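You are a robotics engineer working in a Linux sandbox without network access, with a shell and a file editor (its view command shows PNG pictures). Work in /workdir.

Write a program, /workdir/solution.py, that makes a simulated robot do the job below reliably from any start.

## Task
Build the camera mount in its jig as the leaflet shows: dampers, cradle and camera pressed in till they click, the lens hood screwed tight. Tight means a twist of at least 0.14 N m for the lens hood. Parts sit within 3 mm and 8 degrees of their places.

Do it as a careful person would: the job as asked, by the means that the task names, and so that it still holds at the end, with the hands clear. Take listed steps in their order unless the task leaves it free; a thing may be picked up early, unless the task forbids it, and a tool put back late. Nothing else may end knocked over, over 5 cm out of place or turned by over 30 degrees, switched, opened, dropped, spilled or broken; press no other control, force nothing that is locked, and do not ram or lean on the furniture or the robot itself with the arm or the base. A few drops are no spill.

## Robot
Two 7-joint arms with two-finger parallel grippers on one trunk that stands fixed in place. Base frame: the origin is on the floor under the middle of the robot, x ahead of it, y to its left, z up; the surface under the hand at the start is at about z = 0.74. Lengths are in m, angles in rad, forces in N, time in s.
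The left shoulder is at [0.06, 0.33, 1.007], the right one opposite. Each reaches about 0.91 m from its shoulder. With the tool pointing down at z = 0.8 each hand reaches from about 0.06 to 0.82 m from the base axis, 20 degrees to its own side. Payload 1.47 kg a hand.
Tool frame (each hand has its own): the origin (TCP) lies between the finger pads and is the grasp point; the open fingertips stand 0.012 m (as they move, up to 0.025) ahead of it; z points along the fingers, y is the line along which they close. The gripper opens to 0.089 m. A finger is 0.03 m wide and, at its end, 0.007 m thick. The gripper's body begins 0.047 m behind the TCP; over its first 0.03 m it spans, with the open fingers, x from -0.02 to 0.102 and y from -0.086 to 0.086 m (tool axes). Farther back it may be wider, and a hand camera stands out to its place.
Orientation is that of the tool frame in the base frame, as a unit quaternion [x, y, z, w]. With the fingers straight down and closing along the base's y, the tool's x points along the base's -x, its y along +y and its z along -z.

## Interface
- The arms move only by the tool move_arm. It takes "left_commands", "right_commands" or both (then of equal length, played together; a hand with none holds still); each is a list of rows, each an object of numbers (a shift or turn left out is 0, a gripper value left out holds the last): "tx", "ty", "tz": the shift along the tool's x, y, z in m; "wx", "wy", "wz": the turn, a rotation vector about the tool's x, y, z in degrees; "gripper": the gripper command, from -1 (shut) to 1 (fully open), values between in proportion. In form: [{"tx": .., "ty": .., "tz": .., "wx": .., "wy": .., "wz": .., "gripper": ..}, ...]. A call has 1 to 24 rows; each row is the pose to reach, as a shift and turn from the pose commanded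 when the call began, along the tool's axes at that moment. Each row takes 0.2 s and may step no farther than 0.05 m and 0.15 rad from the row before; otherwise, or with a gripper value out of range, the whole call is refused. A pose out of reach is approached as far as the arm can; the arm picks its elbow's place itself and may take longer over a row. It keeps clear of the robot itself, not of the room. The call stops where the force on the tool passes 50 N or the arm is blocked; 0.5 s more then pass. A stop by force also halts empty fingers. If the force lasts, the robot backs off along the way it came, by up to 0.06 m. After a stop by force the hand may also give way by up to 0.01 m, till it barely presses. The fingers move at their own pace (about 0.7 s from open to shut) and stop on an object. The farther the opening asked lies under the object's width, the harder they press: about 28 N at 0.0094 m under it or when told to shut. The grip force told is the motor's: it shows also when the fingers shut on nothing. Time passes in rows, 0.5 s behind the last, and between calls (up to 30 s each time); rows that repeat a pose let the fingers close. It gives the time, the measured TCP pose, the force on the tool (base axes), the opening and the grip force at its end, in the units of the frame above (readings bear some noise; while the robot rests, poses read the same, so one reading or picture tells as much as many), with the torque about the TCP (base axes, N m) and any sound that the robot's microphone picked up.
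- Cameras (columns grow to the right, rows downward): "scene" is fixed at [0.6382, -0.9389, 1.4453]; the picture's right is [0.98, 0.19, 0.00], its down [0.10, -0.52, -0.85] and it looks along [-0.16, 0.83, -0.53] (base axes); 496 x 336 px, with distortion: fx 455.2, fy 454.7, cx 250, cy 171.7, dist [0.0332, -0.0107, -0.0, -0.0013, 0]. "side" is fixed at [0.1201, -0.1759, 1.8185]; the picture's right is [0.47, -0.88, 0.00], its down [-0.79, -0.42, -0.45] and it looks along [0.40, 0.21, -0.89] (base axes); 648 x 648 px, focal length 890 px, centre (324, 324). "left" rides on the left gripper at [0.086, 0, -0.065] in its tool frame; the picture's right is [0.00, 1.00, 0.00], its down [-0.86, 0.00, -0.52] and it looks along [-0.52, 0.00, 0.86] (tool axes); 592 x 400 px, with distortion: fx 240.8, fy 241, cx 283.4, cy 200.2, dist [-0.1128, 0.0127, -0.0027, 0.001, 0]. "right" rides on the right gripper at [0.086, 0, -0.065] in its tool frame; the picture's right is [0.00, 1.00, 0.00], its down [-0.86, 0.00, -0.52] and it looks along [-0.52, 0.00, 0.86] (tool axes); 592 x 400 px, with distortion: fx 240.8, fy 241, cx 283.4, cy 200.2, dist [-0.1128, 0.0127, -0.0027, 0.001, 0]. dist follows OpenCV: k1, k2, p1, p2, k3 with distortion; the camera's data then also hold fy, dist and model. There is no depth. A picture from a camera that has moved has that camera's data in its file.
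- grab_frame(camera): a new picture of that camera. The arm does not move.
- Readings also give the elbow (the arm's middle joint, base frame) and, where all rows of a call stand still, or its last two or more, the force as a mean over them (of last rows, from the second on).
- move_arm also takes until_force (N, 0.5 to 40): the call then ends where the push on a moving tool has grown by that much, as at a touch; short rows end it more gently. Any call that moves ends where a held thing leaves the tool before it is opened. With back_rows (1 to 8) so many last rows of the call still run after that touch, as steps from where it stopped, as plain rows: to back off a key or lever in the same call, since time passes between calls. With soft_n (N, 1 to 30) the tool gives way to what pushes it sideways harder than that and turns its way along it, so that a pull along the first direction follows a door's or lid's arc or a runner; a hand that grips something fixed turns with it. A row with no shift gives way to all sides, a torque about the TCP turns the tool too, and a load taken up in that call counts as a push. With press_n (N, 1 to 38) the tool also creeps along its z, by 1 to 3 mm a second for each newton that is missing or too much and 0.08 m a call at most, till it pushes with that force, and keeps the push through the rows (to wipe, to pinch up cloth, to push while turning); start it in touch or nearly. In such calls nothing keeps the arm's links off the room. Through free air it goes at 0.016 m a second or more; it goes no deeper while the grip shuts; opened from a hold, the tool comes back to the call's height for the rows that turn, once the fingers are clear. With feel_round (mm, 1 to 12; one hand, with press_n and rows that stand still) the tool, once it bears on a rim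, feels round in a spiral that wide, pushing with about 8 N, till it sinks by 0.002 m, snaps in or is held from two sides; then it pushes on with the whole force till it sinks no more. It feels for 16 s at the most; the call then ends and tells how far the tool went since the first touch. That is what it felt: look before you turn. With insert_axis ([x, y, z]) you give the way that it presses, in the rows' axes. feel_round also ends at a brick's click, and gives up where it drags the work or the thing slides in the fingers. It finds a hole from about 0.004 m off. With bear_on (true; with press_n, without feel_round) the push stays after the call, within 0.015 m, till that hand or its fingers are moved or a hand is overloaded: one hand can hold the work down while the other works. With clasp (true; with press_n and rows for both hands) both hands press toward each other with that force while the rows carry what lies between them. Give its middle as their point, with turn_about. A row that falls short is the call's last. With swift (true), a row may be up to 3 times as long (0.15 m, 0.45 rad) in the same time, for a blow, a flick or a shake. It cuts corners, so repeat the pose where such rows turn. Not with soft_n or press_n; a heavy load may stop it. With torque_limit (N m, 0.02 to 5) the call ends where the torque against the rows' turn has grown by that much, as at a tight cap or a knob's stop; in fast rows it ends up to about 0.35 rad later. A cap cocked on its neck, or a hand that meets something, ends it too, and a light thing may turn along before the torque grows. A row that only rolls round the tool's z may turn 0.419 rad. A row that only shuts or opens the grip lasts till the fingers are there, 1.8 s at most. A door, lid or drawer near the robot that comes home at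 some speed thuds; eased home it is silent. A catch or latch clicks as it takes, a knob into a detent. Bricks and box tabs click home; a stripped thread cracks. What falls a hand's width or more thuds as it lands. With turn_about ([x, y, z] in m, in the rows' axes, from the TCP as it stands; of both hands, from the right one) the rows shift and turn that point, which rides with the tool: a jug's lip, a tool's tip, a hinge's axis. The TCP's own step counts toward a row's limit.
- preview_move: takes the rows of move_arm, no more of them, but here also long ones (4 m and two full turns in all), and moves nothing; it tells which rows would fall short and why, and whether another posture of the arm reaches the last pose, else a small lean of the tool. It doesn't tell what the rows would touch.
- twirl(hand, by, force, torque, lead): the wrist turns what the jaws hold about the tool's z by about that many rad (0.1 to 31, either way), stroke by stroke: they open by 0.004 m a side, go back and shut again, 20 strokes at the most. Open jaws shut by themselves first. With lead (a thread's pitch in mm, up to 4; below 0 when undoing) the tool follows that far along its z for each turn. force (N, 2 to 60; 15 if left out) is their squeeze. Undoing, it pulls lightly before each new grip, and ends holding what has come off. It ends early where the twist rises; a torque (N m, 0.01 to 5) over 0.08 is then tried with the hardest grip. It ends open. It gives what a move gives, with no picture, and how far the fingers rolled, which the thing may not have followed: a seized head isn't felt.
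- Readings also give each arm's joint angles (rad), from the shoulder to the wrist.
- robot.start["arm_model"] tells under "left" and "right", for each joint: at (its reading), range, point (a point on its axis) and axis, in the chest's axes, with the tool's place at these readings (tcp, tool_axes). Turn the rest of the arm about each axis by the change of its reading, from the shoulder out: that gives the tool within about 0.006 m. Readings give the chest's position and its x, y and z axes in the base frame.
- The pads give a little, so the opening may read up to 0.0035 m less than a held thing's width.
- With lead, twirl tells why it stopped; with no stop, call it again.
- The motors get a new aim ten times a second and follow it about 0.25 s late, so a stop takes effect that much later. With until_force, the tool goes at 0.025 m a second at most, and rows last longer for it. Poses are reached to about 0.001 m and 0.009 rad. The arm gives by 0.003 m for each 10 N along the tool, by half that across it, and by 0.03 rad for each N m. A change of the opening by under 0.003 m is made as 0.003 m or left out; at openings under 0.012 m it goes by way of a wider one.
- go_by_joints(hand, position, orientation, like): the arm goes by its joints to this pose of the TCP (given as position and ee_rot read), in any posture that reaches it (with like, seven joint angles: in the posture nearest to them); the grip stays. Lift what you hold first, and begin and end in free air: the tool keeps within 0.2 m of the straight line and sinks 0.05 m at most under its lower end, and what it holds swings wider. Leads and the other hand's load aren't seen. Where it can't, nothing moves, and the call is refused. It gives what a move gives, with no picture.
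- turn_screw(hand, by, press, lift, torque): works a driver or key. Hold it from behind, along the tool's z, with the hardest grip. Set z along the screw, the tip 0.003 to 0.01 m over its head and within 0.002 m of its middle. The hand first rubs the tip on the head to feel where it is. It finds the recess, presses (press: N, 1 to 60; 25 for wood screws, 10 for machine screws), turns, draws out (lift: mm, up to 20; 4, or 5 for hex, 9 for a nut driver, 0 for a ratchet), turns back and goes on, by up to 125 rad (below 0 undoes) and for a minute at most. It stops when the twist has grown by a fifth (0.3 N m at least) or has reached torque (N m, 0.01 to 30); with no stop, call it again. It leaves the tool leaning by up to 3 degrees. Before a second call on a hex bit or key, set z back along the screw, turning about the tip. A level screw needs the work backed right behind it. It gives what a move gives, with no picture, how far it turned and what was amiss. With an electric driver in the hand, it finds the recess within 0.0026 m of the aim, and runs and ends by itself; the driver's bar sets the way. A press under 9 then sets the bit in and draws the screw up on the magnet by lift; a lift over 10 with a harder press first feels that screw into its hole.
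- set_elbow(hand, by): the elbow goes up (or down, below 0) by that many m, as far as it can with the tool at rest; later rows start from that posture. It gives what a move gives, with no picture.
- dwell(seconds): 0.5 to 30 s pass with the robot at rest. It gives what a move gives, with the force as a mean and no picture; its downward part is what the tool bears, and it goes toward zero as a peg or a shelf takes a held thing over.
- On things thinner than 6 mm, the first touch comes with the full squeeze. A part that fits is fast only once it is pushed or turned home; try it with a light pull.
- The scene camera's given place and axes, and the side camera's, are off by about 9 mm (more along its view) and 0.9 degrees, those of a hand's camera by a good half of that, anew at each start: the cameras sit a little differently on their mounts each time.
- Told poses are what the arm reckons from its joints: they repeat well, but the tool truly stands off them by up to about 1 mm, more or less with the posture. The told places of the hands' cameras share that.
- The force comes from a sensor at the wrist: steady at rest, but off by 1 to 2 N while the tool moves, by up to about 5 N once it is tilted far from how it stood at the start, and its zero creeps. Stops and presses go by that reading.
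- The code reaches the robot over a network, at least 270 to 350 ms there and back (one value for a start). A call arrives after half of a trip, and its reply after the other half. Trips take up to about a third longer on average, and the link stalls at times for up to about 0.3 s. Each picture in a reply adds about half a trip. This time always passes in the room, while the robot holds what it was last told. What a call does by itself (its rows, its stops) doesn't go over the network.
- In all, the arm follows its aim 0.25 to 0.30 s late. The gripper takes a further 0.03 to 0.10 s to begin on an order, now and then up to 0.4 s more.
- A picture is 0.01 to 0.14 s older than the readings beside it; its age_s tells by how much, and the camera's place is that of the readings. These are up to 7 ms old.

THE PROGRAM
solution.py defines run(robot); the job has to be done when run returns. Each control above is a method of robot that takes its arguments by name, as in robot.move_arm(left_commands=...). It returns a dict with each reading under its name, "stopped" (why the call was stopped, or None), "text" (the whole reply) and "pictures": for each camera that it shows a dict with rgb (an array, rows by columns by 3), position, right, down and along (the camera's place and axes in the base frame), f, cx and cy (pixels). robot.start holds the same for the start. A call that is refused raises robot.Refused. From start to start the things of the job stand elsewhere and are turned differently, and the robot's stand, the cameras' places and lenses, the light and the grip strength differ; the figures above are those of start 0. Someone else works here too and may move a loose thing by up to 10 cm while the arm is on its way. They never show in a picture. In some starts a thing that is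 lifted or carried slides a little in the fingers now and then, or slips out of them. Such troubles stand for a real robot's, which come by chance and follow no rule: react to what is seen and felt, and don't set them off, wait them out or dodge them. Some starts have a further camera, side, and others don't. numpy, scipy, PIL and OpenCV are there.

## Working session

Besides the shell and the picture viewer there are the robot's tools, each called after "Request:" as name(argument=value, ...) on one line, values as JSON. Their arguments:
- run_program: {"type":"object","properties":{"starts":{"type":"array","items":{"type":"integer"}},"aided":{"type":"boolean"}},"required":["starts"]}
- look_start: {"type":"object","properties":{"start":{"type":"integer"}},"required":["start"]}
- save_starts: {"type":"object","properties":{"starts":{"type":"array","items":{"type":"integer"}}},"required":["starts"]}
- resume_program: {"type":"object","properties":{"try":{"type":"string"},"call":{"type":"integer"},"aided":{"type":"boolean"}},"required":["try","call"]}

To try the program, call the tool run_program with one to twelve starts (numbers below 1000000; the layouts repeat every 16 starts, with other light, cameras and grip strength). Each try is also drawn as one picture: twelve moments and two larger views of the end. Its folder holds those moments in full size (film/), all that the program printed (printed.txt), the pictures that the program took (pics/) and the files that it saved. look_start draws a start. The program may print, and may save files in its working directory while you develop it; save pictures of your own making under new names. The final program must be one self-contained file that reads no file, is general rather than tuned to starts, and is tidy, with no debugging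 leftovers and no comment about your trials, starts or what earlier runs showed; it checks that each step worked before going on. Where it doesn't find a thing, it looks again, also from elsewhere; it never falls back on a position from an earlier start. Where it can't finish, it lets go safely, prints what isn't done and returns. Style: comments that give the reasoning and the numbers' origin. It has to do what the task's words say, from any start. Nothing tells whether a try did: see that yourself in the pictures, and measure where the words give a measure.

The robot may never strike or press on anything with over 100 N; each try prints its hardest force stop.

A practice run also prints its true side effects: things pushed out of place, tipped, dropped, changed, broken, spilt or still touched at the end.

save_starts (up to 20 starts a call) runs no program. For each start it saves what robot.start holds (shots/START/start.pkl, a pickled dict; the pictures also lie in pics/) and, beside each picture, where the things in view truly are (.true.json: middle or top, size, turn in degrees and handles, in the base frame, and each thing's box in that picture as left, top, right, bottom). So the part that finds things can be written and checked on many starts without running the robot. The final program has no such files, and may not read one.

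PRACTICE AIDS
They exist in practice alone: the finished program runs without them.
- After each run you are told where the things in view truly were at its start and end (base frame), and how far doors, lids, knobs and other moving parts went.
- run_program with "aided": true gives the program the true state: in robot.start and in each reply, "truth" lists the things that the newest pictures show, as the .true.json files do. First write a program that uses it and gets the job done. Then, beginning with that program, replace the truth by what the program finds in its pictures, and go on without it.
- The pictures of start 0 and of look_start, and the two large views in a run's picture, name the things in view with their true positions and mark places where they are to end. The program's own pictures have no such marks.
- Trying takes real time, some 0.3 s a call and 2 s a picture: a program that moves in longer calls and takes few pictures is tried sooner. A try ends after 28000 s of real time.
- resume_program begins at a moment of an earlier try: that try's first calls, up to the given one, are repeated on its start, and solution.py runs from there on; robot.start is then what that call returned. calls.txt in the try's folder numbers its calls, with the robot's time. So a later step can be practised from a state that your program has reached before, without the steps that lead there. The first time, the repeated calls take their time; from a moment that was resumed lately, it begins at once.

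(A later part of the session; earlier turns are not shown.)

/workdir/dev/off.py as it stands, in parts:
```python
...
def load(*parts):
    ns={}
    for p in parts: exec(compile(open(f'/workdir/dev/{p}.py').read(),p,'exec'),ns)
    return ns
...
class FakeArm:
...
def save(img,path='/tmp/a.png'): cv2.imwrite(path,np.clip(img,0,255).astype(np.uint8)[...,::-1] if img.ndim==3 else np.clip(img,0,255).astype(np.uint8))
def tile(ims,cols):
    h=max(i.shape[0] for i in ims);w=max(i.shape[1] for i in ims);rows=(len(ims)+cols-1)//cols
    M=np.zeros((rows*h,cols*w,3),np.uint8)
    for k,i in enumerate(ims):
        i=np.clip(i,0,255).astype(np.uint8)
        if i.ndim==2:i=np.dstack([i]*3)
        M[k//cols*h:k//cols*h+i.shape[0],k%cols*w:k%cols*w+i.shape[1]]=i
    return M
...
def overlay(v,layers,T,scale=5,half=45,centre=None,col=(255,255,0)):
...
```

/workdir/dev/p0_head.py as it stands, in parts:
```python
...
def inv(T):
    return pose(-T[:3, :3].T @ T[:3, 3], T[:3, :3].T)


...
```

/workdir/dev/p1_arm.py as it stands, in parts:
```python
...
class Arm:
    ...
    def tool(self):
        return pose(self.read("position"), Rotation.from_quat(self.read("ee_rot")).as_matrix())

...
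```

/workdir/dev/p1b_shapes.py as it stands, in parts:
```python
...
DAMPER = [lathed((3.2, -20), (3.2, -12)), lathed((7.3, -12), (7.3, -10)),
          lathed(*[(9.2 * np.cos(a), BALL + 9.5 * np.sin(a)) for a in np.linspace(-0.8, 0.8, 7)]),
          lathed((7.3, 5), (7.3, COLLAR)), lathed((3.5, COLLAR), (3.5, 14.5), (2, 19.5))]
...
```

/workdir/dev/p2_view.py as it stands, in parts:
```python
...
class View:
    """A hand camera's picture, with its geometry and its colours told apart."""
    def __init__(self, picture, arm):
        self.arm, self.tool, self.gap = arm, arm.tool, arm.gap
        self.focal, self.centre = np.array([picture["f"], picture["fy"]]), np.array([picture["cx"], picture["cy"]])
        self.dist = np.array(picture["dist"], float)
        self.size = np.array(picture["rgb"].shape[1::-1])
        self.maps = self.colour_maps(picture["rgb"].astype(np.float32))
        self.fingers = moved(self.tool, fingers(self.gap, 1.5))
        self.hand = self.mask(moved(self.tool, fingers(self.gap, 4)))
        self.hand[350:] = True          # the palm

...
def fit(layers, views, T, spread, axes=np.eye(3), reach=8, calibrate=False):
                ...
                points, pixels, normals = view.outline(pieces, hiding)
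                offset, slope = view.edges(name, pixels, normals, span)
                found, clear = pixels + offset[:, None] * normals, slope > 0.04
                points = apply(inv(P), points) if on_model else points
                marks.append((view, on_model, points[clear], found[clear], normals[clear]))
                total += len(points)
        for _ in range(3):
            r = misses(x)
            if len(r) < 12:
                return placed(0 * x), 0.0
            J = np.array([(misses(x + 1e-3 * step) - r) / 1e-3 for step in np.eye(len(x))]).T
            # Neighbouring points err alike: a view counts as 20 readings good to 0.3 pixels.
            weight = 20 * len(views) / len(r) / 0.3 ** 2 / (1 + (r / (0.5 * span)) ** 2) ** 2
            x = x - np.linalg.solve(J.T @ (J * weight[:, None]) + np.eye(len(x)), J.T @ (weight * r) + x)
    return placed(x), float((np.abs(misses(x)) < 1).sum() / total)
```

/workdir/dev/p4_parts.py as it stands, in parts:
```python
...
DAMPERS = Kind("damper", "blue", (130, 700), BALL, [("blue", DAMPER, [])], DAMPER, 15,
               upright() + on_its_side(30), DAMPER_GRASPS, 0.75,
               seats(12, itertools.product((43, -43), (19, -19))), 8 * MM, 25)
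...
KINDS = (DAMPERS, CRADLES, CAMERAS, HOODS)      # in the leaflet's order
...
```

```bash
_wrap(Arm, 'call', _called)
def _look(self):
    if self.name + "_mean force" not in self.reply: self.rest()
    r = self.robot.grab_frame(camera=self.name); _L['n'] += 1
    pic = r["pictures"][self.name]; _L['truth'] = r.get('truth')
    tag = '<'.join(f.name for f in traceback.extract_stack()[-2::-1] if f.name not in ('new', 'run', '<module>', '_run', 'step'))[:60]
    p = dict(pic); p['rgb'] = cv2.imencode('.png', pic['rgb'])[1]
    _L['views'].append(dict(tag=tag, cam=self.name, pic=p, tool=self.tool, gap=self.gap, truth=_L['truth'], mount=self.mount, plate=_L['job'].plate,
                            load=self.load and (self.load.kind.name, self.load.place)))
    _w(f"   view {len(_L['views'])-1} {tag}")
    return View(pic, self)
Arm.look = _look
_fit = fit
def fit(layers, views, T, *a, **k):
    P, share = _fit(layers, views, T, *a, **k)
    who = traceback.extract_stack()[-2].name
    if who != 'measure':
        name = next((kd.name for kd in KINDS if kd.layers is layers), 'plate')
        _w(f"  fit {who} share {share:.2f} moved {(P[:3,3]-T[:3,3])*1e3} turn {np.degrees(rotvec(P[:3,:3]@T[:3,:3].T))}", _err(name, P) if who != 'get_bearings' else P[:3, 3] * 1e3)
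    return P, share
def _h(h): return h and f"{h.arm.name} {h.kind.name} grasp {h.kind.grasps.index(h.grasp)} {h.grasp.use} cost {h.cost:.1f} roll {h.arm.roll(h.tool):.0f} lean {angle(h.tool[:3,2],-UP):.0f}"
_wrap(Bench, 'find', lambda s, P, kind: _w('FOUND', _err(kind.name, P)))
_wrap(Bench, 'take_stock', lambda s, r, v: _w('STOCK level', round(s.table.level * 1e3, 1), {k.name: [np.round(p * 1e3).tolist() for p in l] for k, l in s.leads.items()}))
_wrap(Job, 'pick', before=lambda s, h: _w('PICK', _h(h)))
_wrap(Job, 'set_down', before=lambda s, h: _w('SETDOWN', _h(h), h.place[:3, 3] * 1e3))
_wrap(Job, 'hand_over', before=lambda s, a: _w('HANDOVER'))
_wrap(Job, 'insert', before=lambda s, a: _w('INSERT'))
_wrap(Job, 'screw', before=lambda s: _w('SCREW'))
def _depth(s, arm):
    P = arm.tool @ arm.load.place
    return min(((P[:3, 3] - (s.plate @ seat)[:3, 3]) * 1e3 for seat in arm.load.kind.seats), key=np.linalg.norm)
_wrap(Job, 'press', lambda s, r, arm, u: _w('PRESSED', arm.load.kind.name, r, _depth(s, arm)), lambda s, arm, u: _w('CONTACT', arm.load.kind.name, _depth(s, arm)))
_print = print
def print(*a, **k):
    if 'file' not in k: _w('>>>', *a); a = (f"[{_L['n']}]",) + tuple(str(x)[:150] for x in a)
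    _print(*a, **k)
_wrap(Job, '__init__', lambda s, r, robot: _L.update(job=s))
_run = run
def run(robot):
    t = time.process_time()
    try: _run(robot)
    except Exception: print(traceback.format_exc()[-900:].replace('\n', ' | ')[-150:]); _w(traceback.format_exc())
    finally:
        j = _L['job']
        pickle.dump(dict(log=_L['views'], things=[], plate=j.plate, leaflet=j.leaflet, level=j.table.level, loose=j.table.loose.astype(np.uint8)), open('log.pkl', 'wb'))
        print(f"sim {_L['t']:.0f} s, cpu {time.process_time()-t:.0f} s, {len(_L['views'])} views")
E
cat > build.sh <<'E'
#!/bin/bash
# build.sh dev | final
cd /workdir/dev
cat p0_head.py p1_arm.py p1b_shapes.py p2_view.py p3_table.py p4_parts.py p5_job.py > ../solution.py
[ "$1" = dev ] && cat p6_dbg.py >> ../solution.py
python3 -m py_compile ../solution.py && wc -l ../solution.py
E
chmod +x build.sh; ./build.sh dev; cd dev; python3 - <<'E'
from off import *
ns=load('p0_head','p1_arm','p1b_shapes','p2_view','p3_table','p4_parts','p5_job'); globals().update(ns)
np.set_printoptions(suppress=True,precision=1)
for i,g in enumerate(DAMPERS.grasps):
    if g.use!='fit' and i in (7,8,9,10,13,19,25,43,44):
        H=inv(g.tool); print(i,g.use,'ball',apply(H,[0,0,BALL*MM])*1e3,'stem tip',apply(H,[0,0,.0195])*1e3,'tip z',fingertip(g.gap)*1e3)
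print(len(hand_skin(24)))
E
```

```text
1489 ../solution.py
7 pass ball [ 9.5  0.  19. ] stem tip [31.5  0.  19. ] tip z 24.99990909083396
8 pass ball [ 9.5  0.  21.5] stem tip [31.5  0.  21.5] tip z 24.99990909083396
9 pass ball [ 9.5  0.  21. ] stem tip [31.   0.  25.6] tip z 24.99990909083396
10 pass ball [ 9.5  0.  21. ] stem tip [31.   0.  16.4] tip z 24.99990909083396
13 shift ball [ 0.  0. 19.] stem tip [22.  0. 19.] tip z 24.99990909083396
19 shift ball [-9.5  0.  19. ] stem tip [12.5  0.  19. ] tip z 24.99990909083396
25 pass ball [-9.5  0.  19. ] stem tip [-31.5   0.   19. ] tip z 24.99990909083396
43 shift ball [-0.   2.5 18. ] stem tip [  0.  -19.5  18. ] tip z 23.988424685297126
44 shift ball [ 9.5  2.5 18. ] stem tip [  9.5 -19.5  18. ] tip z 23.988424685297126
4082
```

Request:
run_program(starts=[0], aided=true)

```text
start 0: the program ran to its end; ended at 372 s after 227 calls; force stops 0; side effects: none; picture: runs/015_start0/film.png
truly, at the start (base frame, m): rubber damper middle [0.655, 0.236, 0.76], turned 63.0 degrees; rubber damper middle [0.431, 0.067, 0.76], turned 152.0 degrees; rubber damper middle [0.742, 0.134, 0.76], turned 13.0 degrees; rubber damper middle [0.529, 0.206, 0.76], turned 10.0 degrees; camera cradle middle [0.561, -0.197, 0.747], turned -65.0 degrees; mapping camera middle [0.672, -0.07, 0.766], turned 32.0 degrees; lens hood middle [0.463, 0.139, 0.749], turned -135.0 degrees; damper holder middle [0.565, 0.295, 0.747], turned -90.0 degrees; hanger plate middle [0.58, 0.09, 0.764], turned -90.0 degrees; cradle rest middle [0.55, -0.1, 0.747], turned -90.0 degrees
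truly, at the end (base frame, m): rubber damper middle [0.655, 0.236, 0.76], turned 63.0 degrees; rubber damper middle [0.431, 0.067, 0.76], turned 152.0 degrees; rubber damper middle [0.742, 0.134, 0.76], turned 13.0 degrees; rubber damper middle [0.469, 0.0, 0.76], turned -24.0 degrees; camera cradle middle [0.561, -0.197, 0.747], turned -65.0 degrees; mapping camera middle [0.672, -0.07, 0.766], turned 32.0 degrees; lens hood middle [0.463, 0.139, 0.749], turned -135.0 degrees
[95] Setback: the damper is not seen in the fingers
[134] Setback: the damper is not seen in the fingers
[176] Setback: the damper is not seen in the fingers
[217] Setback: the damper is not seen in the fingers
[227] Not done.
[227] sim 372 s, cpu 25 s, 38 views
```

```bash
cd /workdir; grep -v '   \. ' runs/015_start0/trace.txt | cut -c1-220 | head -70
```

```text
[   8   16.3]    view 0 look_from<survey<get_bearings<_run_code<_run_module_as_main
[  11   20.2]    view 1 look_from<survey<get_bearings<_run_code<_run_module_as_main
[  14   24.2]    view 2 look_from<survey<get_bearings<_run_code<_run_module_as_main
[  19   33.7]    view 3 look_from<survey<get_bearings<_run_code<_run_module_as_main
[  22   37.3]    view 4 look_from<survey<get_bearings<_run_code<_run_module_as_main
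[  25   41.1]    view 5 look_from<survey<get_bearings<_run_code<_run_module_as_main
[  25   41.1]   fit get_bearings share 0.56 moved [-4.3 -2.1 -0. ] turn [-0.   0.  -0.7] [773.7 141.9 740. ]
[  29   52.3]    view 6 look_from<calibrate<get_bearings<_run_code<_run_module_as_ma
[  32   57.1]    view 7 look_from<calibrate<get_bearings<_run_code<_run_module_as_ma
[  35   62.0]    view 8 look_from<calibrate<get_bearings<_run_code<_run_module_as_ma
[  38   66.8]    view 9 look_from<calibrate<get_bearings<_run_code<_run_module_as_ma
[  41   71.6]    view 10 look_from<calibrate<get_bearings<_run_code<_run_module_as_ma
[  41   71.6]   fit calibrate share 0.95 moved [-0.4 -3.6  0.2] turn [-0.  -0.   0.1] plate at [579.6  90.4 765.7] tilt 0.0 ERR [-0.4  0.4 -0.3] truetilt 0 yaw 0.1
[  41   71.6]   fit calibrate share 0.94 moved [ 0.  0. -0.] turn [-0. -0.  0.] plate at [579.6  90.4 765.7] tilt 0.0 ERR [-0.4  0.4 -0.3] truetilt 0 yaw 0.1
[  48   89.8]    view 11 look_from<calibrate<get_bearings<_run_code<_run_module_as_ma
[  51   94.6]    view 12 look_from<calibrate<get_bearings<_run_code<_run_module_as_ma
[  54  100.2]    view 13 look_from<calibrate<get_bearings<_run_code<_run_module_as_ma
[  57  105.0]    view 14 look_from<calibrate<get_bearings<_run_code<_run_module_as_ma
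[  60  110.0]    view 15 look_from<calibrate<get_bearings<_run_code<_run_module_as_ma
[  60  110.0]   fit calibrate share 0.93 moved [ 0.3 -0.6  0.1] turn [ 0. -0. -0.] plate at [579.9  89.8 765.8] tilt 0.0 ERR [-0.1 -0.2 -0.2] truetilt 0 yaw 0.1
[  60  110.0]   fit calibrate share 0.93 moved [-0. -0. -0.] turn [ 0. -0. -0.] plate at [579.9  89.8 765.8] tilt 0.0 ERR [-0.1 -0.2 -0.2] truetilt 0 yaw 0.1
[  60  110.0]   fit get_bearings share 0.70 moved [ 4.5  2.4 -0. ] turn [-0.  0. -0.] [778.2 144.3 740.3]
[  60  110.0] STOCK level 740.3 {'damper': [[528.0, 206.0, 762.0], [654.0, 236.0, 762.0], [430.0, 67.0, 762.0], [741.0, 134.0, 762.0]], 'cradle': [[560.0, -196.0, 745.0]], 'camera': [[671.0, -70.0, 782.0], [461.0, 140.0,
[  63  120.6]    view 16 look_from<peek<find<mount<_run_code<_run_module_as_main
[  66  125.1]    view 17 look_from<peek<find<mount<_run_code<_run_module_as_main
[  66  125.1] FOUND damper at [529.1 205.6 761. ] tilt 0.0 ERR [ 0.1 -0.4  1. ] truetilt 0
[  66  125.1] PICK left damper grasp 0 fit cost 3.4 roll -3 lean 0
[  69  132.3]    view 18 sight<close_in<pick<mount<_run_code<_run_module_as_main
[  69  132.3]   fit sight share 1.00 moved [ 0.1  0.4 -0. ] turn [0. 0. 0.] damper at [529.2 205.9 760.9] tilt 0.0 ERR [ 0.2 -0.1  0.9] truetilt 0
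[  78  145.1]    view 19 sight<close_in<pick<mount<_run_code<_run_module_as_main
[  78  145.1]   fit sight share 0.97 moved [ 0.2 -0.2 -0.1] turn [0. 0. 0.] damper at [529.5 205.7 760.9] tilt 0.0 ERR [ 0.5 -0.3  0.9] truetilt 0
[  87  156.5] INSERT
[  92  163.7]    view 20 see_load<insert<mount<_run_code<_run_module_as_main
[  92  163.7]   fit see_load share 0.93 moved [ 0.2 -0.  -0.1] turn [-0.   2.1 -0. ] damper at [561.1  47.2 816. ] tilt 2.3 ERR [0.1 0.2 0. ] truetilt 1
[  95  167.2]    view 21 see_load<insert<mount<_run_code<_run_module_as_main
[  95  167.2]   fit see_load share 0.00 moved [0. 0. 0.] turn [0. 0. 0.] damper at [561.   47.3 791.9] tilt 0.0 ERR [ 0.   0.3 -0.1] truetilt 2
[  95  167.2] >>> Setback: the damper is not seen in the fingers
[  96  168.9] SETDOWN left damper grasp 0 fit cost 2.1 roll -6 lean 0 [470.    0.  760.3]
[ 107  186.9]    view 22 look_from<peek<find<mount<_run_code<_run_module_as_main
[ 110  190.6]    view 23 look_from<peek<find<mount<_run_code<_run_module_as_main
[ 110  190.6] FOUND damper at [471.7  -0.3 761.2] tilt 0.0 ERR [-0.3 -0.3  1.2] truetilt 0
[ 110  190.6] PICK left damper grasp 0 fit cost 3.8 roll -6 lean 0
[ 113  197.8]    view 24 sight<close_in<pick<mount<_run_code<_run_module_as_main
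[ 113  197.8]   fit sight share 1.00 moved [ 0.5  0.1 -0. ] turn [0.  0.  0.4] damper at [472.2  -0.3 761.2] tilt 0.0 ERR [ 0.2 -0.3  1.2] truetilt 0
[ 122  210.4]    view 25 sight<close_in<pick<mount<_run_code<_run_module_as_main
[ 122  210.4]   fit sight share 0.96 moved [ 0.  -0.2 -0. ] turn [ 0.  0. -0.] damper at [472.2  -0.5 761.2] tilt 0.0 ERR [ 0.2 -0.5  1.2] truetilt 0
[ 129  219.6] INSERT
[ 134  225.4]    view 26 see_load<insert<mount<_run_code<_run_module_as_main
[ 134  225.4]   fit see_load share 0.00 moved [0. 0. 0.] turn [0. 0. 0.] damper at [560.3  46.2 815.8] tilt 0.4 ERR [0.3 0.2 0.8] truetilt 0
[ 134  225.4] >>> Setback: the damper is not seen in the fingers
[ 135  227.2] SETDOWN left damper grasp 0 fit cost 2.1 roll -6 lean 0 [470.    0.  760.3]
[ 146  245.6]    view 27 look_from<peek<find<mount<_run_code<_run_module_as_main
[ 149  249.2]    view 28 look_from<peek<find<mount<_run_code<_run_module_as_main
[ 149  249.2] FOUND damper at [470.5   1.2 760.9] tilt 0.0 ERR [0.5 0.2 0.9] truetilt 0
[ 149  249.2] PICK left damper grasp 0 fit cost 3.7 roll -1 lean 0
[ 152  256.4]    view 29 sight<close_in<pick<mount<_run_code<_run_module_as_main
[ 152  256.4]   fit sight share 1.00 moved [ 0.1 -0.3 -0. ] turn [ 0.  0. -1.] damper at [470.7   0.9 760.9] tilt 0.0 ERR [ 0.7 -0.1  0.9] truetilt 0
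[ 161  269.3]    view 30 sight<close_in<pick<mount<_run_code<_run_module_as_main
[ 161  269.3]   fit sight share 0.97 moved [-0.2  0.1 -0. ] turn [ 0.  0. -0.] damper at [470.5   1.  760.9] tilt 0.0 ERR [0.5 0.  0.9] truetilt 0
[ 168  278.2] INSERT
[ 173  284.0]    view 31 see_load<insert<mount<_run_code<_run_module_as_main
[ 173  284.0]   fit see_load share 1.00 moved [ 0.6  0.3 -0.1] turn [ 0.7  1.3 -0. ] damper at [561.2  47.  816. ] tilt 1.4 ERR [0.2 0.  1. ] truetilt 1
[ 176  287.4]    view 32 see_load<insert<mount<_run_code<_run_module_as_main
[ 176  287.4]   fit see_load share 0.00 moved [0. 0. 0.] turn [0. 0. 0.] damper at [561.1  47.4 792. ] tilt 0.2 ERR [0.1 0.4 1. ] truetilt 1
[ 176  287.4] >>> Setback: the damper is not seen in the fingers
[ 177  289.2] SETDOWN left damper grasp 0 fit cost 2.1 roll -6 lean 0 [470.    0.  760.3]
[ 188  308.0]    view 33 look_from<peek<find<mount<_run_code<_run_module_as_main
[ 191  311.7]    view 34 look_from<peek<find<mount<_run_code<_run_module_as_main
[ 191  311.7] FOUND damper at [470.3  -0.6 761. ] tilt 0.0 ERR [-0.7  0.4  1. ] truetilt 0
[ 191  311.7] PICK left damper grasp 0 fit cost 3.8 roll -6 lean 0
```

```bash
cd /workdir/dev; cat > rv.py <<'E'
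# replay views of a run
from off import *
import sys
ALL=('p0_head','p1_arm','p1b_shapes','p2_view','p3_table','p4_parts','p5_job')
ns=load(*ALL); globals().update(ns)
np.set_printoptions(suppress=True,precision=2,linewidth=200)
def views(run,which=None):
    d=pickle.load(open(glob.glob(f'/workdir/runs/{run}*/log.pkl')[0],'rb')); arms={h:FakeArm(h) for h in('left','right')}; V={}
    for e in d['log']: arms[e['cam']].mount=e['mount']
    first=set()
    for i,e in enumerate(d['log']):
        if which is not None and i not in which and e['cam'] in first: continue
        first.add(e['cam'])
        a=arms[e['cam']]; a.tool=e['tool']; a.gap=e['gap']; p=dict(e['pic']); p['rgb']=cv2.imdecode(p['rgb'],1)
        v=View(p,a); v.tag=e['tag']; v.truth=e['truth']; v.raw=p['rgb']; v.plate=e['plate']; v.load=e['load']; V[i]=v
    return d,V
KN={k.name:k for k in KINDS}
E
python3 - <<'E'
from rv import *
d,V=views('015',[19,20,21,26,31,32])
ims=[]
for i in (19,20,21,26):
    v=V[i]; P=v.tool@inv(DAMPERS.grasps[0].tool)
    ims.append(overlay(v,[('blue',DAMPER,[])],P,scale=5,half=50))
save(tile(ims+[V[20].raw[:,40:545],V[21].raw[:,40:545]],3))
E
```

```text
(no output)
```

View /tmp/a.png

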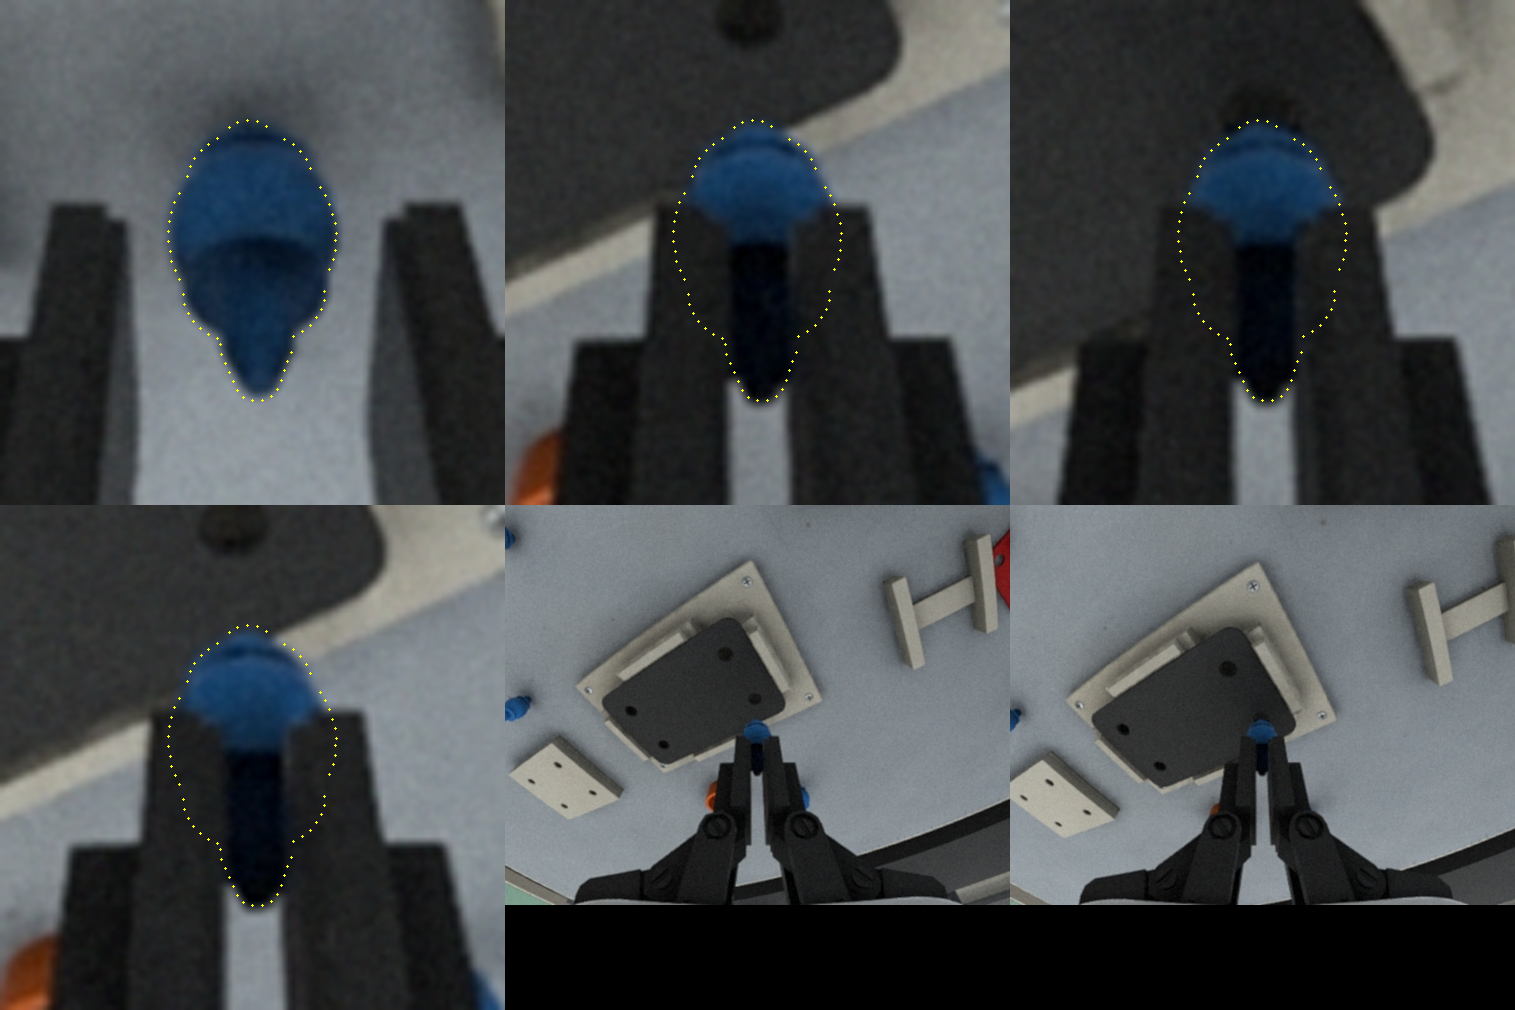

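```bash
cd /workdir; sed -i 's/if len(r) < 12:/if len(r) < 6:/; s/self.fingers = moved(self.tool, fingers(self.gap, 1.5))/self.fingers = moved(self.tool, fingers(self.gap, 0.7))/' dev/p2_view.py; sed -i "s/'<module>', '_run', 'step'/'<module>', '_run', 'step', '_run_code', '_run_module_as_main'/g" dev/p6_dbg.py; ./build.sh dev
```

```text
1489 ../solution.py
```

Request:
run_program(starts=[0], aided=true)

```text
start 0: the program ran to its end; ended at 1557 s after 1037 calls; force stops 0; side effects: none; picture: runs/016_start0/film.png
truly, at the start (base frame, m): rubber damper middle [0.655, 0.236, 0.76], turned 63.0 degrees; rubber damper middle [0.431, 0.067, 0.76], turned 152.0 degrees; rubber damper middle [0.742, 0.134, 0.76], turned 13.0 degrees; rubber damper middle [0.529, 0.206, 0.76], turned 10.0 degrees; camera cradle middle [0.561, -0.197, 0.747], turned -65.0 degrees; mapping camera middle [0.672, -0.07, 0.766], turned 32.0 degrees; lens hood middle [0.463, 0.139, 0.749], turned -135.0 degrees; damper holder middle [0.565, 0.295, 0.747], turned -90.0 degrees; hanger plate middle [0.58, 0.09, 0.764], turned -90.0 degrees; cradle rest middle [0.55, -0.1, 0.747], turned -90.0 degrees
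truly, at the end (base frame, m): rubber damper middle [0.599, 0.133, 0.778], turned 55.0 degrees; rubber damper middle [0.599, 0.047, 0.778], turned 20.0 degrees; rubber damper middle [0.561, 0.133, 0.778], turned 57.0 degrees; rubber damper middle [0.561, 0.047, 0.778], turned 1.0 degrees; camera cradle middle [0.58, 0.09, 0.792], turned 90.0 degrees; mapping camera middle [0.452, 0.002, 0.766], turned 31.0 degrees; lens hood middle [0.463, 0.139, 0.749], turned -135.0 degrees
[406] Setback: the damper does not find its seat
[722] Setback: the camera does not find its seat
[876] Setback: the camera does not find its seat
[1028] Setback: the camera does not find its seat
[1037] Not done.
[1037] sim 1557 s, cpu 43 s, 84 views
```

```bash
cd /workdir; grep -v '   \. \|   view' runs/016_start0/trace.txt | cut -c1-200 | sed -n '9,200p'
```

```text
[  66  121.4] PICK left damper grasp 0 fit cost 3.4 roll -4 lean 0
[  69  127.5]   fit sight share 1.00 moved [ 0.6 -0.  -0. ] turn [-0.   0.  -0.9] damper at [529.7 205.5 761.4] tilt 0.0 ERR [ 0.7 -0.5  1.4] truetilt 0
[  78  140.2]   fit sight share 1.00 moved [ 0.2  0.  -0.1] turn [0.  0.  0.1] damper at [529.9 205.5 761.3] tilt 0.0 ERR [ 0.9 -0.5  1.3] truetilt 0
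[  83  147.0] INSERT
[  88  153.1]   fit see_load share 0.89 moved [ 0.5 -0.1  0.5] turn [-0.2  1.5 -0.1] damper at [561.7  46.4 817.2] tilt 1.6 ERR [0.7 0.4 1.2] truetilt 0
[  91  156.6]   fit see_load share 1.00 moved [ 1.4 -1.2  1.5] turn [ 1.6  1.1 -0. ] damper at [562.6  46.2 792.9] tilt 2.0 ERR [ 1.6 -0.8  2.9] truetilt 2
[  91  156.6]   fit remeasure share 1.00 moved [-0.4  0.8  0.1] turn [ 0. -0. -0.] plate at [579.6  90.7 765.9] tilt 0.0 ERR [-0.4  0.7 -0.1] truetilt 0 yaw 0.1
[  95  163.3] CONTACT damper [ 0.4 -0.5  5.1]
[ 103  177.4] PRESSED damper True [ 2.3 -2.1  3.2]
[ 113  189.2]   fit inspect share 1.00 moved [-0.1 -0.4  2.1] turn [-1.8  1.5 -0.3] damper at [560.6  47.3 780. ] tilt 2.3 ERR [0.6 0.3 2. ] truetilt 0
[ 113  189.2]   fit remeasure share 0.99 moved [ 0.2 -0.7  0.1] turn [-0.   0.  -0.7] plate at [579.9  90.  766. ] tilt 0.0 ERR [-0.1 -0.  -0. ] truetilt 0 yaw 0.4
[ 119  196.4] FOUND damper at [654.9 235.9 761.3] tilt 0.0 ERR [-0.1 -0.1  1.3] truetilt 0
[ 119  196.4] PICK left damper grasp 0 fit cost 3.4 roll 6 lean 0
[ 122  202.1]   fit sight share 1.00 moved [ 0.3  0.1 -0. ] turn [-0.   0.  -0.9] damper at [655.1 236.  761.3] tilt 0.0 ERR [0.1 0.  1.3] truetilt 0
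[ 131  214.7]   fit sight share 0.98 moved [ 0.4 -0.3 -0.1] turn [0. 0. 0.] damper at [655.6 235.7 761.2] tilt 0.0 ERR [ 0.6 -0.3  1.2] truetilt 0
[ 140  226.2] INSERT
[ 145  232.1]   fit see_load share 0.78 moved [ 0.1  0.3 -0.5] turn [1.6 4.5 0. ] damper at [599.5 132.5 815.8] tilt 4.6 ERR [ 1.5 -0.5  0.8] truetilt 0
[ 148  235.5]   fit see_load share 0.76 moved [-0.1  0.   0. ] turn [-0.2 -0.7  0. ] damper at [598.9 132.7 792.2] tilt 0.6 ERR [ 0.9 -0.3  1.2] truetilt 5
[ 148  235.5]   fit remeasure share 0.78 moved [-0.3 -0.6  0.1] turn [-0.  -0.  -0.1] plate at [579.6  89.3 766.1] tilt 0.0 ERR [-0.4 -0.7  0.1] truetilt 0 yaw 0.3
[ 183  284.3] CONTACT damper [0.9 0.3 2.4]
[ 191  298.4] PRESSED damper True [2.2 0.7 0.7]
[ 201  310.6]   fit inspect share 1.00 moved [0.7 0.8 1. ] turn [-1.1  0.7 -0.8] damper at [560.7  47.3 779.1] tilt 1.3 ERR [-0.3  0.3  1.1] truetilt 0
[ 201  310.6]   fit inspect share 1.00 moved [-0.4  1.3  0.3] turn [ 1.9 -0.4  0.3] damper at [598.6 133.4 778.3] tilt 1.9 ERR [-0.4  0.4  0.3] truetilt 0
[ 201  310.6]   fit remeasure share 1.00 moved [ 0.1  0.9 -0.2] turn [-0.   0.   0.7] plate at [579.7  90.2 765.8] tilt 0.0 ERR [-0.3  0.2 -0.2] truetilt 0 yaw 0.1
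[ 207  318.2] FOUND damper at [742.4 134.3 761.1] tilt 0.0 ERR [0.4 0.3 1.1] truetilt 0
[ 207  318.2] PICK left damper grasp 1 fit cost 6.9 roll -43 lean 10
[ 210  324.8]   fit sight share 1.00 moved [-0.2 -0.1 -0. ] turn [ 0.  0. -0.] damper at [742.2 134.2 761.1] tilt 0.0 ERR [0.2 0.2 1.1] truetilt 0
[ 219  337.6]   fit sight share 1.00 moved [ 0.3 -0.2 -0.1] turn [ 0.   0.  -0.1] damper at [742.5 134.  761. ] tilt 0.0 ERR [0.5 0.  1. ] truetilt 0
[ 228  349.1] INSERT
[ 235  358.0]   fit see_load share 0.92 moved [0.2 0.3 0. ] turn [ 0.   0.6 -0.1] damper at [560.2 133.  816.4] tilt 0.6 ERR [ 0.2 -0.   1.4] truetilt 1
[ 238  361.5]   fit see_load share 1.00 moved [ 0.1 -0.1  0.5] turn [0.9 0.8 0. ] damper at [561.3 133.1 791.2] tilt 1.4 ERR [0.3 0.1 1.2] truetilt 1
[ 238  361.5]   fit remeasure share 1.00 moved [ 0.2 -0.2  0.3] turn [-0.  -0.  -0.1] plate at [579.9  90.1 766.1] tilt 0.0 ERR [-0.1  0.1  0.1] truetilt 0 yaw -0.0
[ 246  373.3] CONTACT damper [0.7 0.3 2.9]
[ 254  387.4] PRESSED damper True [ 0.8 -0.4  1.3]
[ 264  399.3]   fit inspect share 1.00 moved [-0.  -0.2  1.1] turn [-1.3  1.4 -0.1] damper at [560.9  46.9 779.2] tilt 1.9 ERR [-0.1 -0.1  1.2] truetilt 0
[ 264  399.3]   fit inspect share 1.00 moved [-0.3 -0.1  0.6] turn [ 2.1 -0.6  0.9] damper at [598.6 133.  778.6] tilt 2.2 ERR [-0.4  0.   0.6] truetilt 0
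[ 264  399.3]   fit inspect share 1.00 moved [-0.4 -0.1  0.7] turn [2.  0.6 1.6] damper at [560.6 133.  778.8] tilt 2.1 ERR [-0.4 -0.   0.8] truetilt 0
[ 264  399.3]   fit remeasure share 1.00 moved [-0.2 -0.1 -0.4] turn [-0.   0.   0.1] plate at [579.7  90.  765.7] tilt 0.0 ERR [-0.3 -0.  -0.3] truetilt 0 yaw 0.1
[ 270  407.5] FOUND damper at [431.1  67.  761.1] tilt 0.0 ERR [ 0.1 -0.   1.1] truetilt 0
[ 270  407.5] PICK left damper grasp 0 fit cost 3.6 roll -7 lean 0
[ 273  413.0]   fit sight share 1.00 moved [ 0.3 -0.1 -0. ] turn [-0.   0.  -0.7] damper at [431.4  66.8 761. ] tilt 0.0 ERR [ 0.4 -0.2  1. ] truetilt 0
[ 278  421.0]   fit sight share 0.95 moved [ 0.1 -0.1 -0. ] turn [0.  0.  0.1] damper at [431.5  66.7 761. ] tilt 0.0 ERR [ 0.5 -0.3  1. ] truetilt 0
[ 281  425.5] INSERT
[ 288  434.2]   fit see_load share 0.94 moved [ 2.  -0.7  2.1] turn [0.4 3.2 0. ] damper at [601.3  46.6 818.3] tilt 3.4 ERR [ 2.3 -0.4  3.3] truetilt 1
[ 291  437.6]   fit see_load share 0.83 moved [0.7 0.1 0.5] turn [-0.9  0.1 -0. ] damper at [599.1  47.  792.3] tilt 1.1 ERR [ 3.1 -0.   4.3] truetilt 3
[ 291  437.6]   fit remeasure share 0.71 moved [-0.5  0.9  0.1] turn [ 0.  -0.   0.3] plate at [579.2  90.8 765.7] tilt 0.0 ERR [-0.8  0.8 -0.3] truetilt 0 yaw 0.4
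[ 406  591.7] >>> Setback: the damper does not find its seat
[ 407  593.0] SETDOWN left damper grasp 0 fit cost 2.1 roll -6 lean 0 [490.  -20.  760.2]
[ 422  623.2] FOUND damper at [473.4  -3.3 749.9] tilt 90.0 ERR [-0.6  0.7  0.9] truetilt 90
[ 428  633.0]   fit inspect share 1.00 moved [ 0.1 -0.4  2.4] turn [-2.3  0.7  0.1] damper at [560.7  47.4 780.2] tilt 2.5 ERR [-0.3  0.4  2.2] truetilt 0
[ 428  633.0]   fit inspect share 1.00 moved [ 0.5 -1.   1.7] turn [1.8 0.2 0.3] damper at [598.4 132.9 779.4] tilt 1.8 ERR [-0.6  0.9  1.4] truetilt 0
[ 428  633.0]   fit inspect share 1.00 moved [ 0.6 -0.8  1.7] turn [1.9 1.3 0.7] damper at [560.5 133.  779.4] tilt 2.2 ERR [-0.5 -0.   1.4] truetilt 0
[ 428  633.0]   fit remeasure share 1.00 moved [ 0.3 -0.9  0.8] turn [-0.  -0.  -0.4] plate at [579.5  90.  766.5] tilt 0.0 ERR [-0.5 -0.   0.5] truetilt 0 yaw 0.0
[ 428  633.0] PICK left damper grasp 25 pass cost 4.2 roll -6 lean 0
[ 435  649.5]   fit sight share 0.92 moved [ 0.5 -0.5 -0.1] turn [-0.  -0.  -0.3] damper at [474.   -3.8 749.8] tilt 90.0 ERR [-0.   0.2  0.8] truetilt 90
[ 444  663.9]   fit sight share 0.96 moved [-0.3  0.2  0. ] turn [-0.  -0.   0.4] damper at [473.7  -3.6 749.9] tilt 90.0 ERR [-0.3  0.4  0.9] truetilt 90
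[ 453  675.2] HANDOVER
[ 466  699.2]   fit hand_over share 1.00 moved [-0.4 -1.2  0.4] turn [-0.6  0.2  0.2] damper at [459.7  22.9 826.5] tilt 44.6 ERR [-0.3 -1.1  0.5] truetilt 45
[ 488  732.7] INSERT
[ 494  742.4]   fit see_load share 0.79 moved [ 0.2  0.3 -0.9] turn [-0.   2.3 -0.1] damper at [598.8  47.7 815.8] tilt 2.1 ERR [0.8 0.7 1.8] truetilt 1
[ 497  745.8]   fit see_load share 0.74 moved [0.5 0.  0.6] turn [-0.6  1.  -0. ] damper at [599.   47.  792.8] tilt 1.5 ERR [1.  1.  1.8] truetilt 1
[ 497  745.8]   fit remeasure share 0.68 moved [-0.4  0.1 -0.1] turn [-0. -0.  0.] plate at [579.1  90.1 766.4] tilt 0.0 ERR [-0.9  0.1  0.4] truetilt 0 yaw 0.1
[ 505  758.0] CONTACT damper [ 0.8 -0.1  3.3]
[ 514  773.9] PRESSED damper True [2.1 0.5 1.7]
[ 524  786.1]   fit inspect share 1.00 moved [-0.1  0.2  0.7] turn [-1.6  0.9  0.2] damper at [560.1  47.3 779.1] tilt 1.8 ERR [0.1 0.3 1.1] truetilt 0
[ 524  786.1]   fit inspect share 1.00 moved [ 0.6 -0.2  0.4] turn [ 1.7 -0.3 -0.5] damper at [598.7 133.  778.7] tilt 1.7 ERR [-0.3 -0.   0.7] truetilt 0
[ 524  786.1]   fit inspect share 1.00 moved [0.5 0.2 0.3] turn [2.  1.1 0.2] damper at [560.6 133.3 778.7] tilt 2.3 ERR [-0.4  0.3  0.7] truetilt 0
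[ 524  786.1]   fit inspect share 1.00 moved [-0.  0.  1.] turn [-2.1  0.3 -0.3] damper at [598.2  47.2 779.4] tilt 2.1 ERR [0.2 0.2 1.4] truetilt 0
[ 524  786.1]   fit remeasure share 1.00 moved [0.3 0.  0.1] turn [-0.  -0.  -0.4] plate at [579.4  90.2 766.4] tilt 0.0 ERR [-0.6  0.2  0.4] truetilt 0 yaw 0.7
[ 530  795.9] FOUND cradle at [ 560.3 -196.1  746.8] tilt 0.0 ERR [-0.7  0.9 -0.2] truetilt 0 yaw 0.7
[ 530  795.9] PICK right cradle grasp 0 fit cost 5.2 roll -79 lean 0
[ 533  801.1]   fit sight share 1.00 moved [ 0.2  0.  -0.2] turn [-0. -0. -0.] cradle at [ 560.4 -196.1  746.6] tilt 0.0 ERR [-0.6  0.9 -0.4] truetilt 0 yaw 0.6
[ 540  813.2]   fit sight share 1.00 moved [-0.2  0.3 -0. ] turn [ 0. -0.  0.] cradle at [ 560.2 -195.7  746.6] tilt 0.0 ERR [-0.8  1.3 -0.4] truetilt 0 yaw 0.6
[ 545  820.6] INSERT
[ 550  829.3]   fit see_load share 1.00 moved [-0.   0.4 -0. ] turn [ 0.  -0.2 -0. ] cradle at [581.1  90.2 835.8] tilt 0.3 ERR [0.1 0.2 0.8] truetilt 0 yaw 0.3
[ 553  832.7]   fit see_load share 0.98 moved [ 0. -0.  0.] turn [-0.1  0.3 -0. ] cradle at [579.1  90.5 810.6] tilt 0.6 ERR [-0.9  0.5  0.6] truetilt 0 yaw -0.1
[ 553  832.7]   fit remeasure share 0.96 moved [-0.1  0.5 -0.1] turn [-0.  -0.   0.1] plate at [579.3  90.6 766.3] tilt 0.0 ERR [-0.7  0.6  0.3] truetilt 0 yaw 0.8
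[ 559  843.5] CONTACT cradle [0.4 0.1 1.5]
[ 571  864.8] PRESSED cradle True [ 1.  -0.  -0.3]
[ 581  878.4]   fit inspect share 1.00 moved [ 0.7  0.1 -0.2] turn [-0.3  0.4  0.3] cradle at [580.   90.7 791.6] tilt 0.5 ERR [ 0.   0.7 -0.4] truetilt 0 yaw 0.1
[ 581  878.4]   fit remeasure share 1.00 moved [ 0.6 -0.  -0.2] turn [-0.   0.   0.3] plate at [579.9  90.6 766.1] tilt 0.0 ERR [-0.1  0.6  0.1] truetilt 0 yaw 0.1
[ 587  886.8] FOUND camera at [671.2 -69.1 766.6] tilt 0.0 ERR [-0.8  0.9  0.6] truetilt 0 yaw -0.0
[ 587  886.8] PICK right camera grasp 0 fit cost 6.1 roll 9 lean 0
[ 590  893.6]   fit sight share 0.88 moved [ 0.  -0.5  0. ] turn [-0.   0.   0.3] camera at [671.2 -69.5 766.6] tilt 0.0 ERR [-0.8  0.5  0.6] truetilt 0 yaw 0.2
[ 599  907.4]   fit sight share 0.67 moved [-0.2 -0.1 -0.1] turn [-0.   0.  -0.3] camera at [670.9 -69.6 766.5] tilt 0.0 ERR [-1.1  0.4  0.5] truetilt 0 yaw -0.0
[ 606  916.4] INSERT
[ 610  921.8]   fit see_load share 0.47 moved [-0.1 -1.1 -0.2] turn [-1.2  0.3  0.4] camera at [580.7  89.8 853.7] tilt 1.4 ERR [-0.3 -1.2  0.7] truetilt 0 yaw 0.4
[ 613  925.3]   fit see_load share 0.48 moved [0.1 0.2 0.1] turn [ 0.1 -0.2 -1. ] camera at [579.8  91.1 830.2] tilt 0.3 ERR [-0.2 -0.9  0.2] truetilt 1 yaw -0.2
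[ 613  925.3]   fit remeasure share 1.00 moved [-0.1 -0.3  0.2] turn [ 0.   0.  -0.1] plate at [579.8  90.4 766.3] tilt 0.0 ERR [-0.2  0.4  0.3] truetilt 0 yaw -0.0
[ 722 1073.1] >>> Setback: the camera does not find its seat
[ 723 1074.4] SETDOWN right camera grasp 0 fit cost 2.3 roll -10 lean 0 [450.    0.  766.2]
[ 740 1108.1] FOUND camera at [452.    1.  766.7] tilt 0.0 ERR [-0.  -0.   0.7] truetilt 0 yaw 0.3
[ 740 1108.1] PICK right camera grasp 0 fit cost 6.6 roll -10 lean 0
[ 746 1124.7]   fit sight share 0.92 moved [-1.   0.4 -0.1] turn [-0.  0. -0.] camera at [450.9   1.3 766.6] tilt 0.0 ERR [-1.1  0.3  0.6] truetilt 0 yaw 0.3
[ 755 1138.6]   fit sight share 0.66 moved [-0.1 -0.2  0. ] turn [-0.  0.  0.] camera at [450.8   1.1 766.7] tilt 0.0 ERR [-1.2  0.1  0.7] truetilt 0 yaw 0.3
[ 764 1150.7] INSERT
[ 768 1156.1]   fit see_load share 0.50 moved [ 0.1 -1.6 -0.7] turn [-1.3 -0.5 -1.3] camera at [580.4  88.5 852.5] tilt 1.6 ERR [-0.6 -1.5  0.5] truetilt 0 yaw -1.2
[ 771 1159.5]   fit see_load share 0.49 moved [-0.1 -0.2 -0.2] turn [ 0.   0.2 -0.1] camera at [579.4  90.5 829.9] tilt 0.3 ERR [-0.6 -1.5 -0.1] truetilt 1 yaw -1.2
[ 771 1159.5]   fit remeasure share 0.98 moved [-0.7 -0.3  0.2] turn [ 0.  -0.  -0.1] plate at [579.1  90.1 766.5] tilt 0.0 ERR [-0.9  0.1  0.5] truetilt 0 yaw -0.1
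[ 876 1306.8] >>> Setback: the camera does not find its seat
[ 877 1308.1] SETDOWN right camera grasp 0 fit cost 2.3 roll -10 lean 0 [450.    0.  766.2]
[ 891 1337.7] FOUND camera at [453.3   0.5 767.1] tilt 0.0 ERR [0.3 0.5 1.1] truetilt 0 yaw 0.5
[ 891 1337.7] PICK right camera grasp 0 fit cost 6.6 roll -9 lean 0
[ 898 1355.1]   fit sight share 0.90 moved [-0.4  0.3 -0.1] turn [-0.   0.  -0.1] camera at [452.9   0.8 767. ] tilt 0.0 ERR [-0.1  0.8  1. ] truetilt 0 yaw 0.4
[ 907 1368.9]   fit sight share 0.65 moved [-0.1 -0.  -0.4] turn [-0.   0.   0.3] camera at [452.8   0.8 766.6] tilt 0.0 ERR [-0.2  0.8  0.6] truetilt 0 yaw 0.6
[ 916 1380.8] INSERT
[ 920 1386.2]   fit see_load share 0.51 moved [ 0.  -1.6 -0.8] turn [-1.5  0.  -0.2] camera at [579.4  88.7 854.4] tilt 1.6 ERR [-0.6 -1.3  0.4] truetilt 0 yaw -0.4
[ 923 1389.7]   fit see_load share 0.53 moved [ 0.1 -0.3 -0.2] turn [ 0.1 -0.1 -1.1] camera at [579.   89.6 829.9] tilt 0.1 ERR [-0.  -2.4 -0.1] truetilt 1 yaw -1.1
[ 923 1389.7]   fit remeasure share 0.98 moved [0.8 0.2 0.1] turn [0.  0.  0.1] plate at [579.9  90.3 766.6] tilt 0.0 ERR [-0.1  0.3  0.6] truetilt 0 yaw 0.0
[1028 1535.5] >>> Setback: the camera does not find its seat
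[1029 1536.8] SETDOWN right camera grasp 0 fit cost 2.3 roll -10 lean 0 [450.    0.  766.2]
[1037 1556.8] >>> Not done.
[1037 1556.8] >>> sim 1557 s, cpu 43 s, 84 views
```

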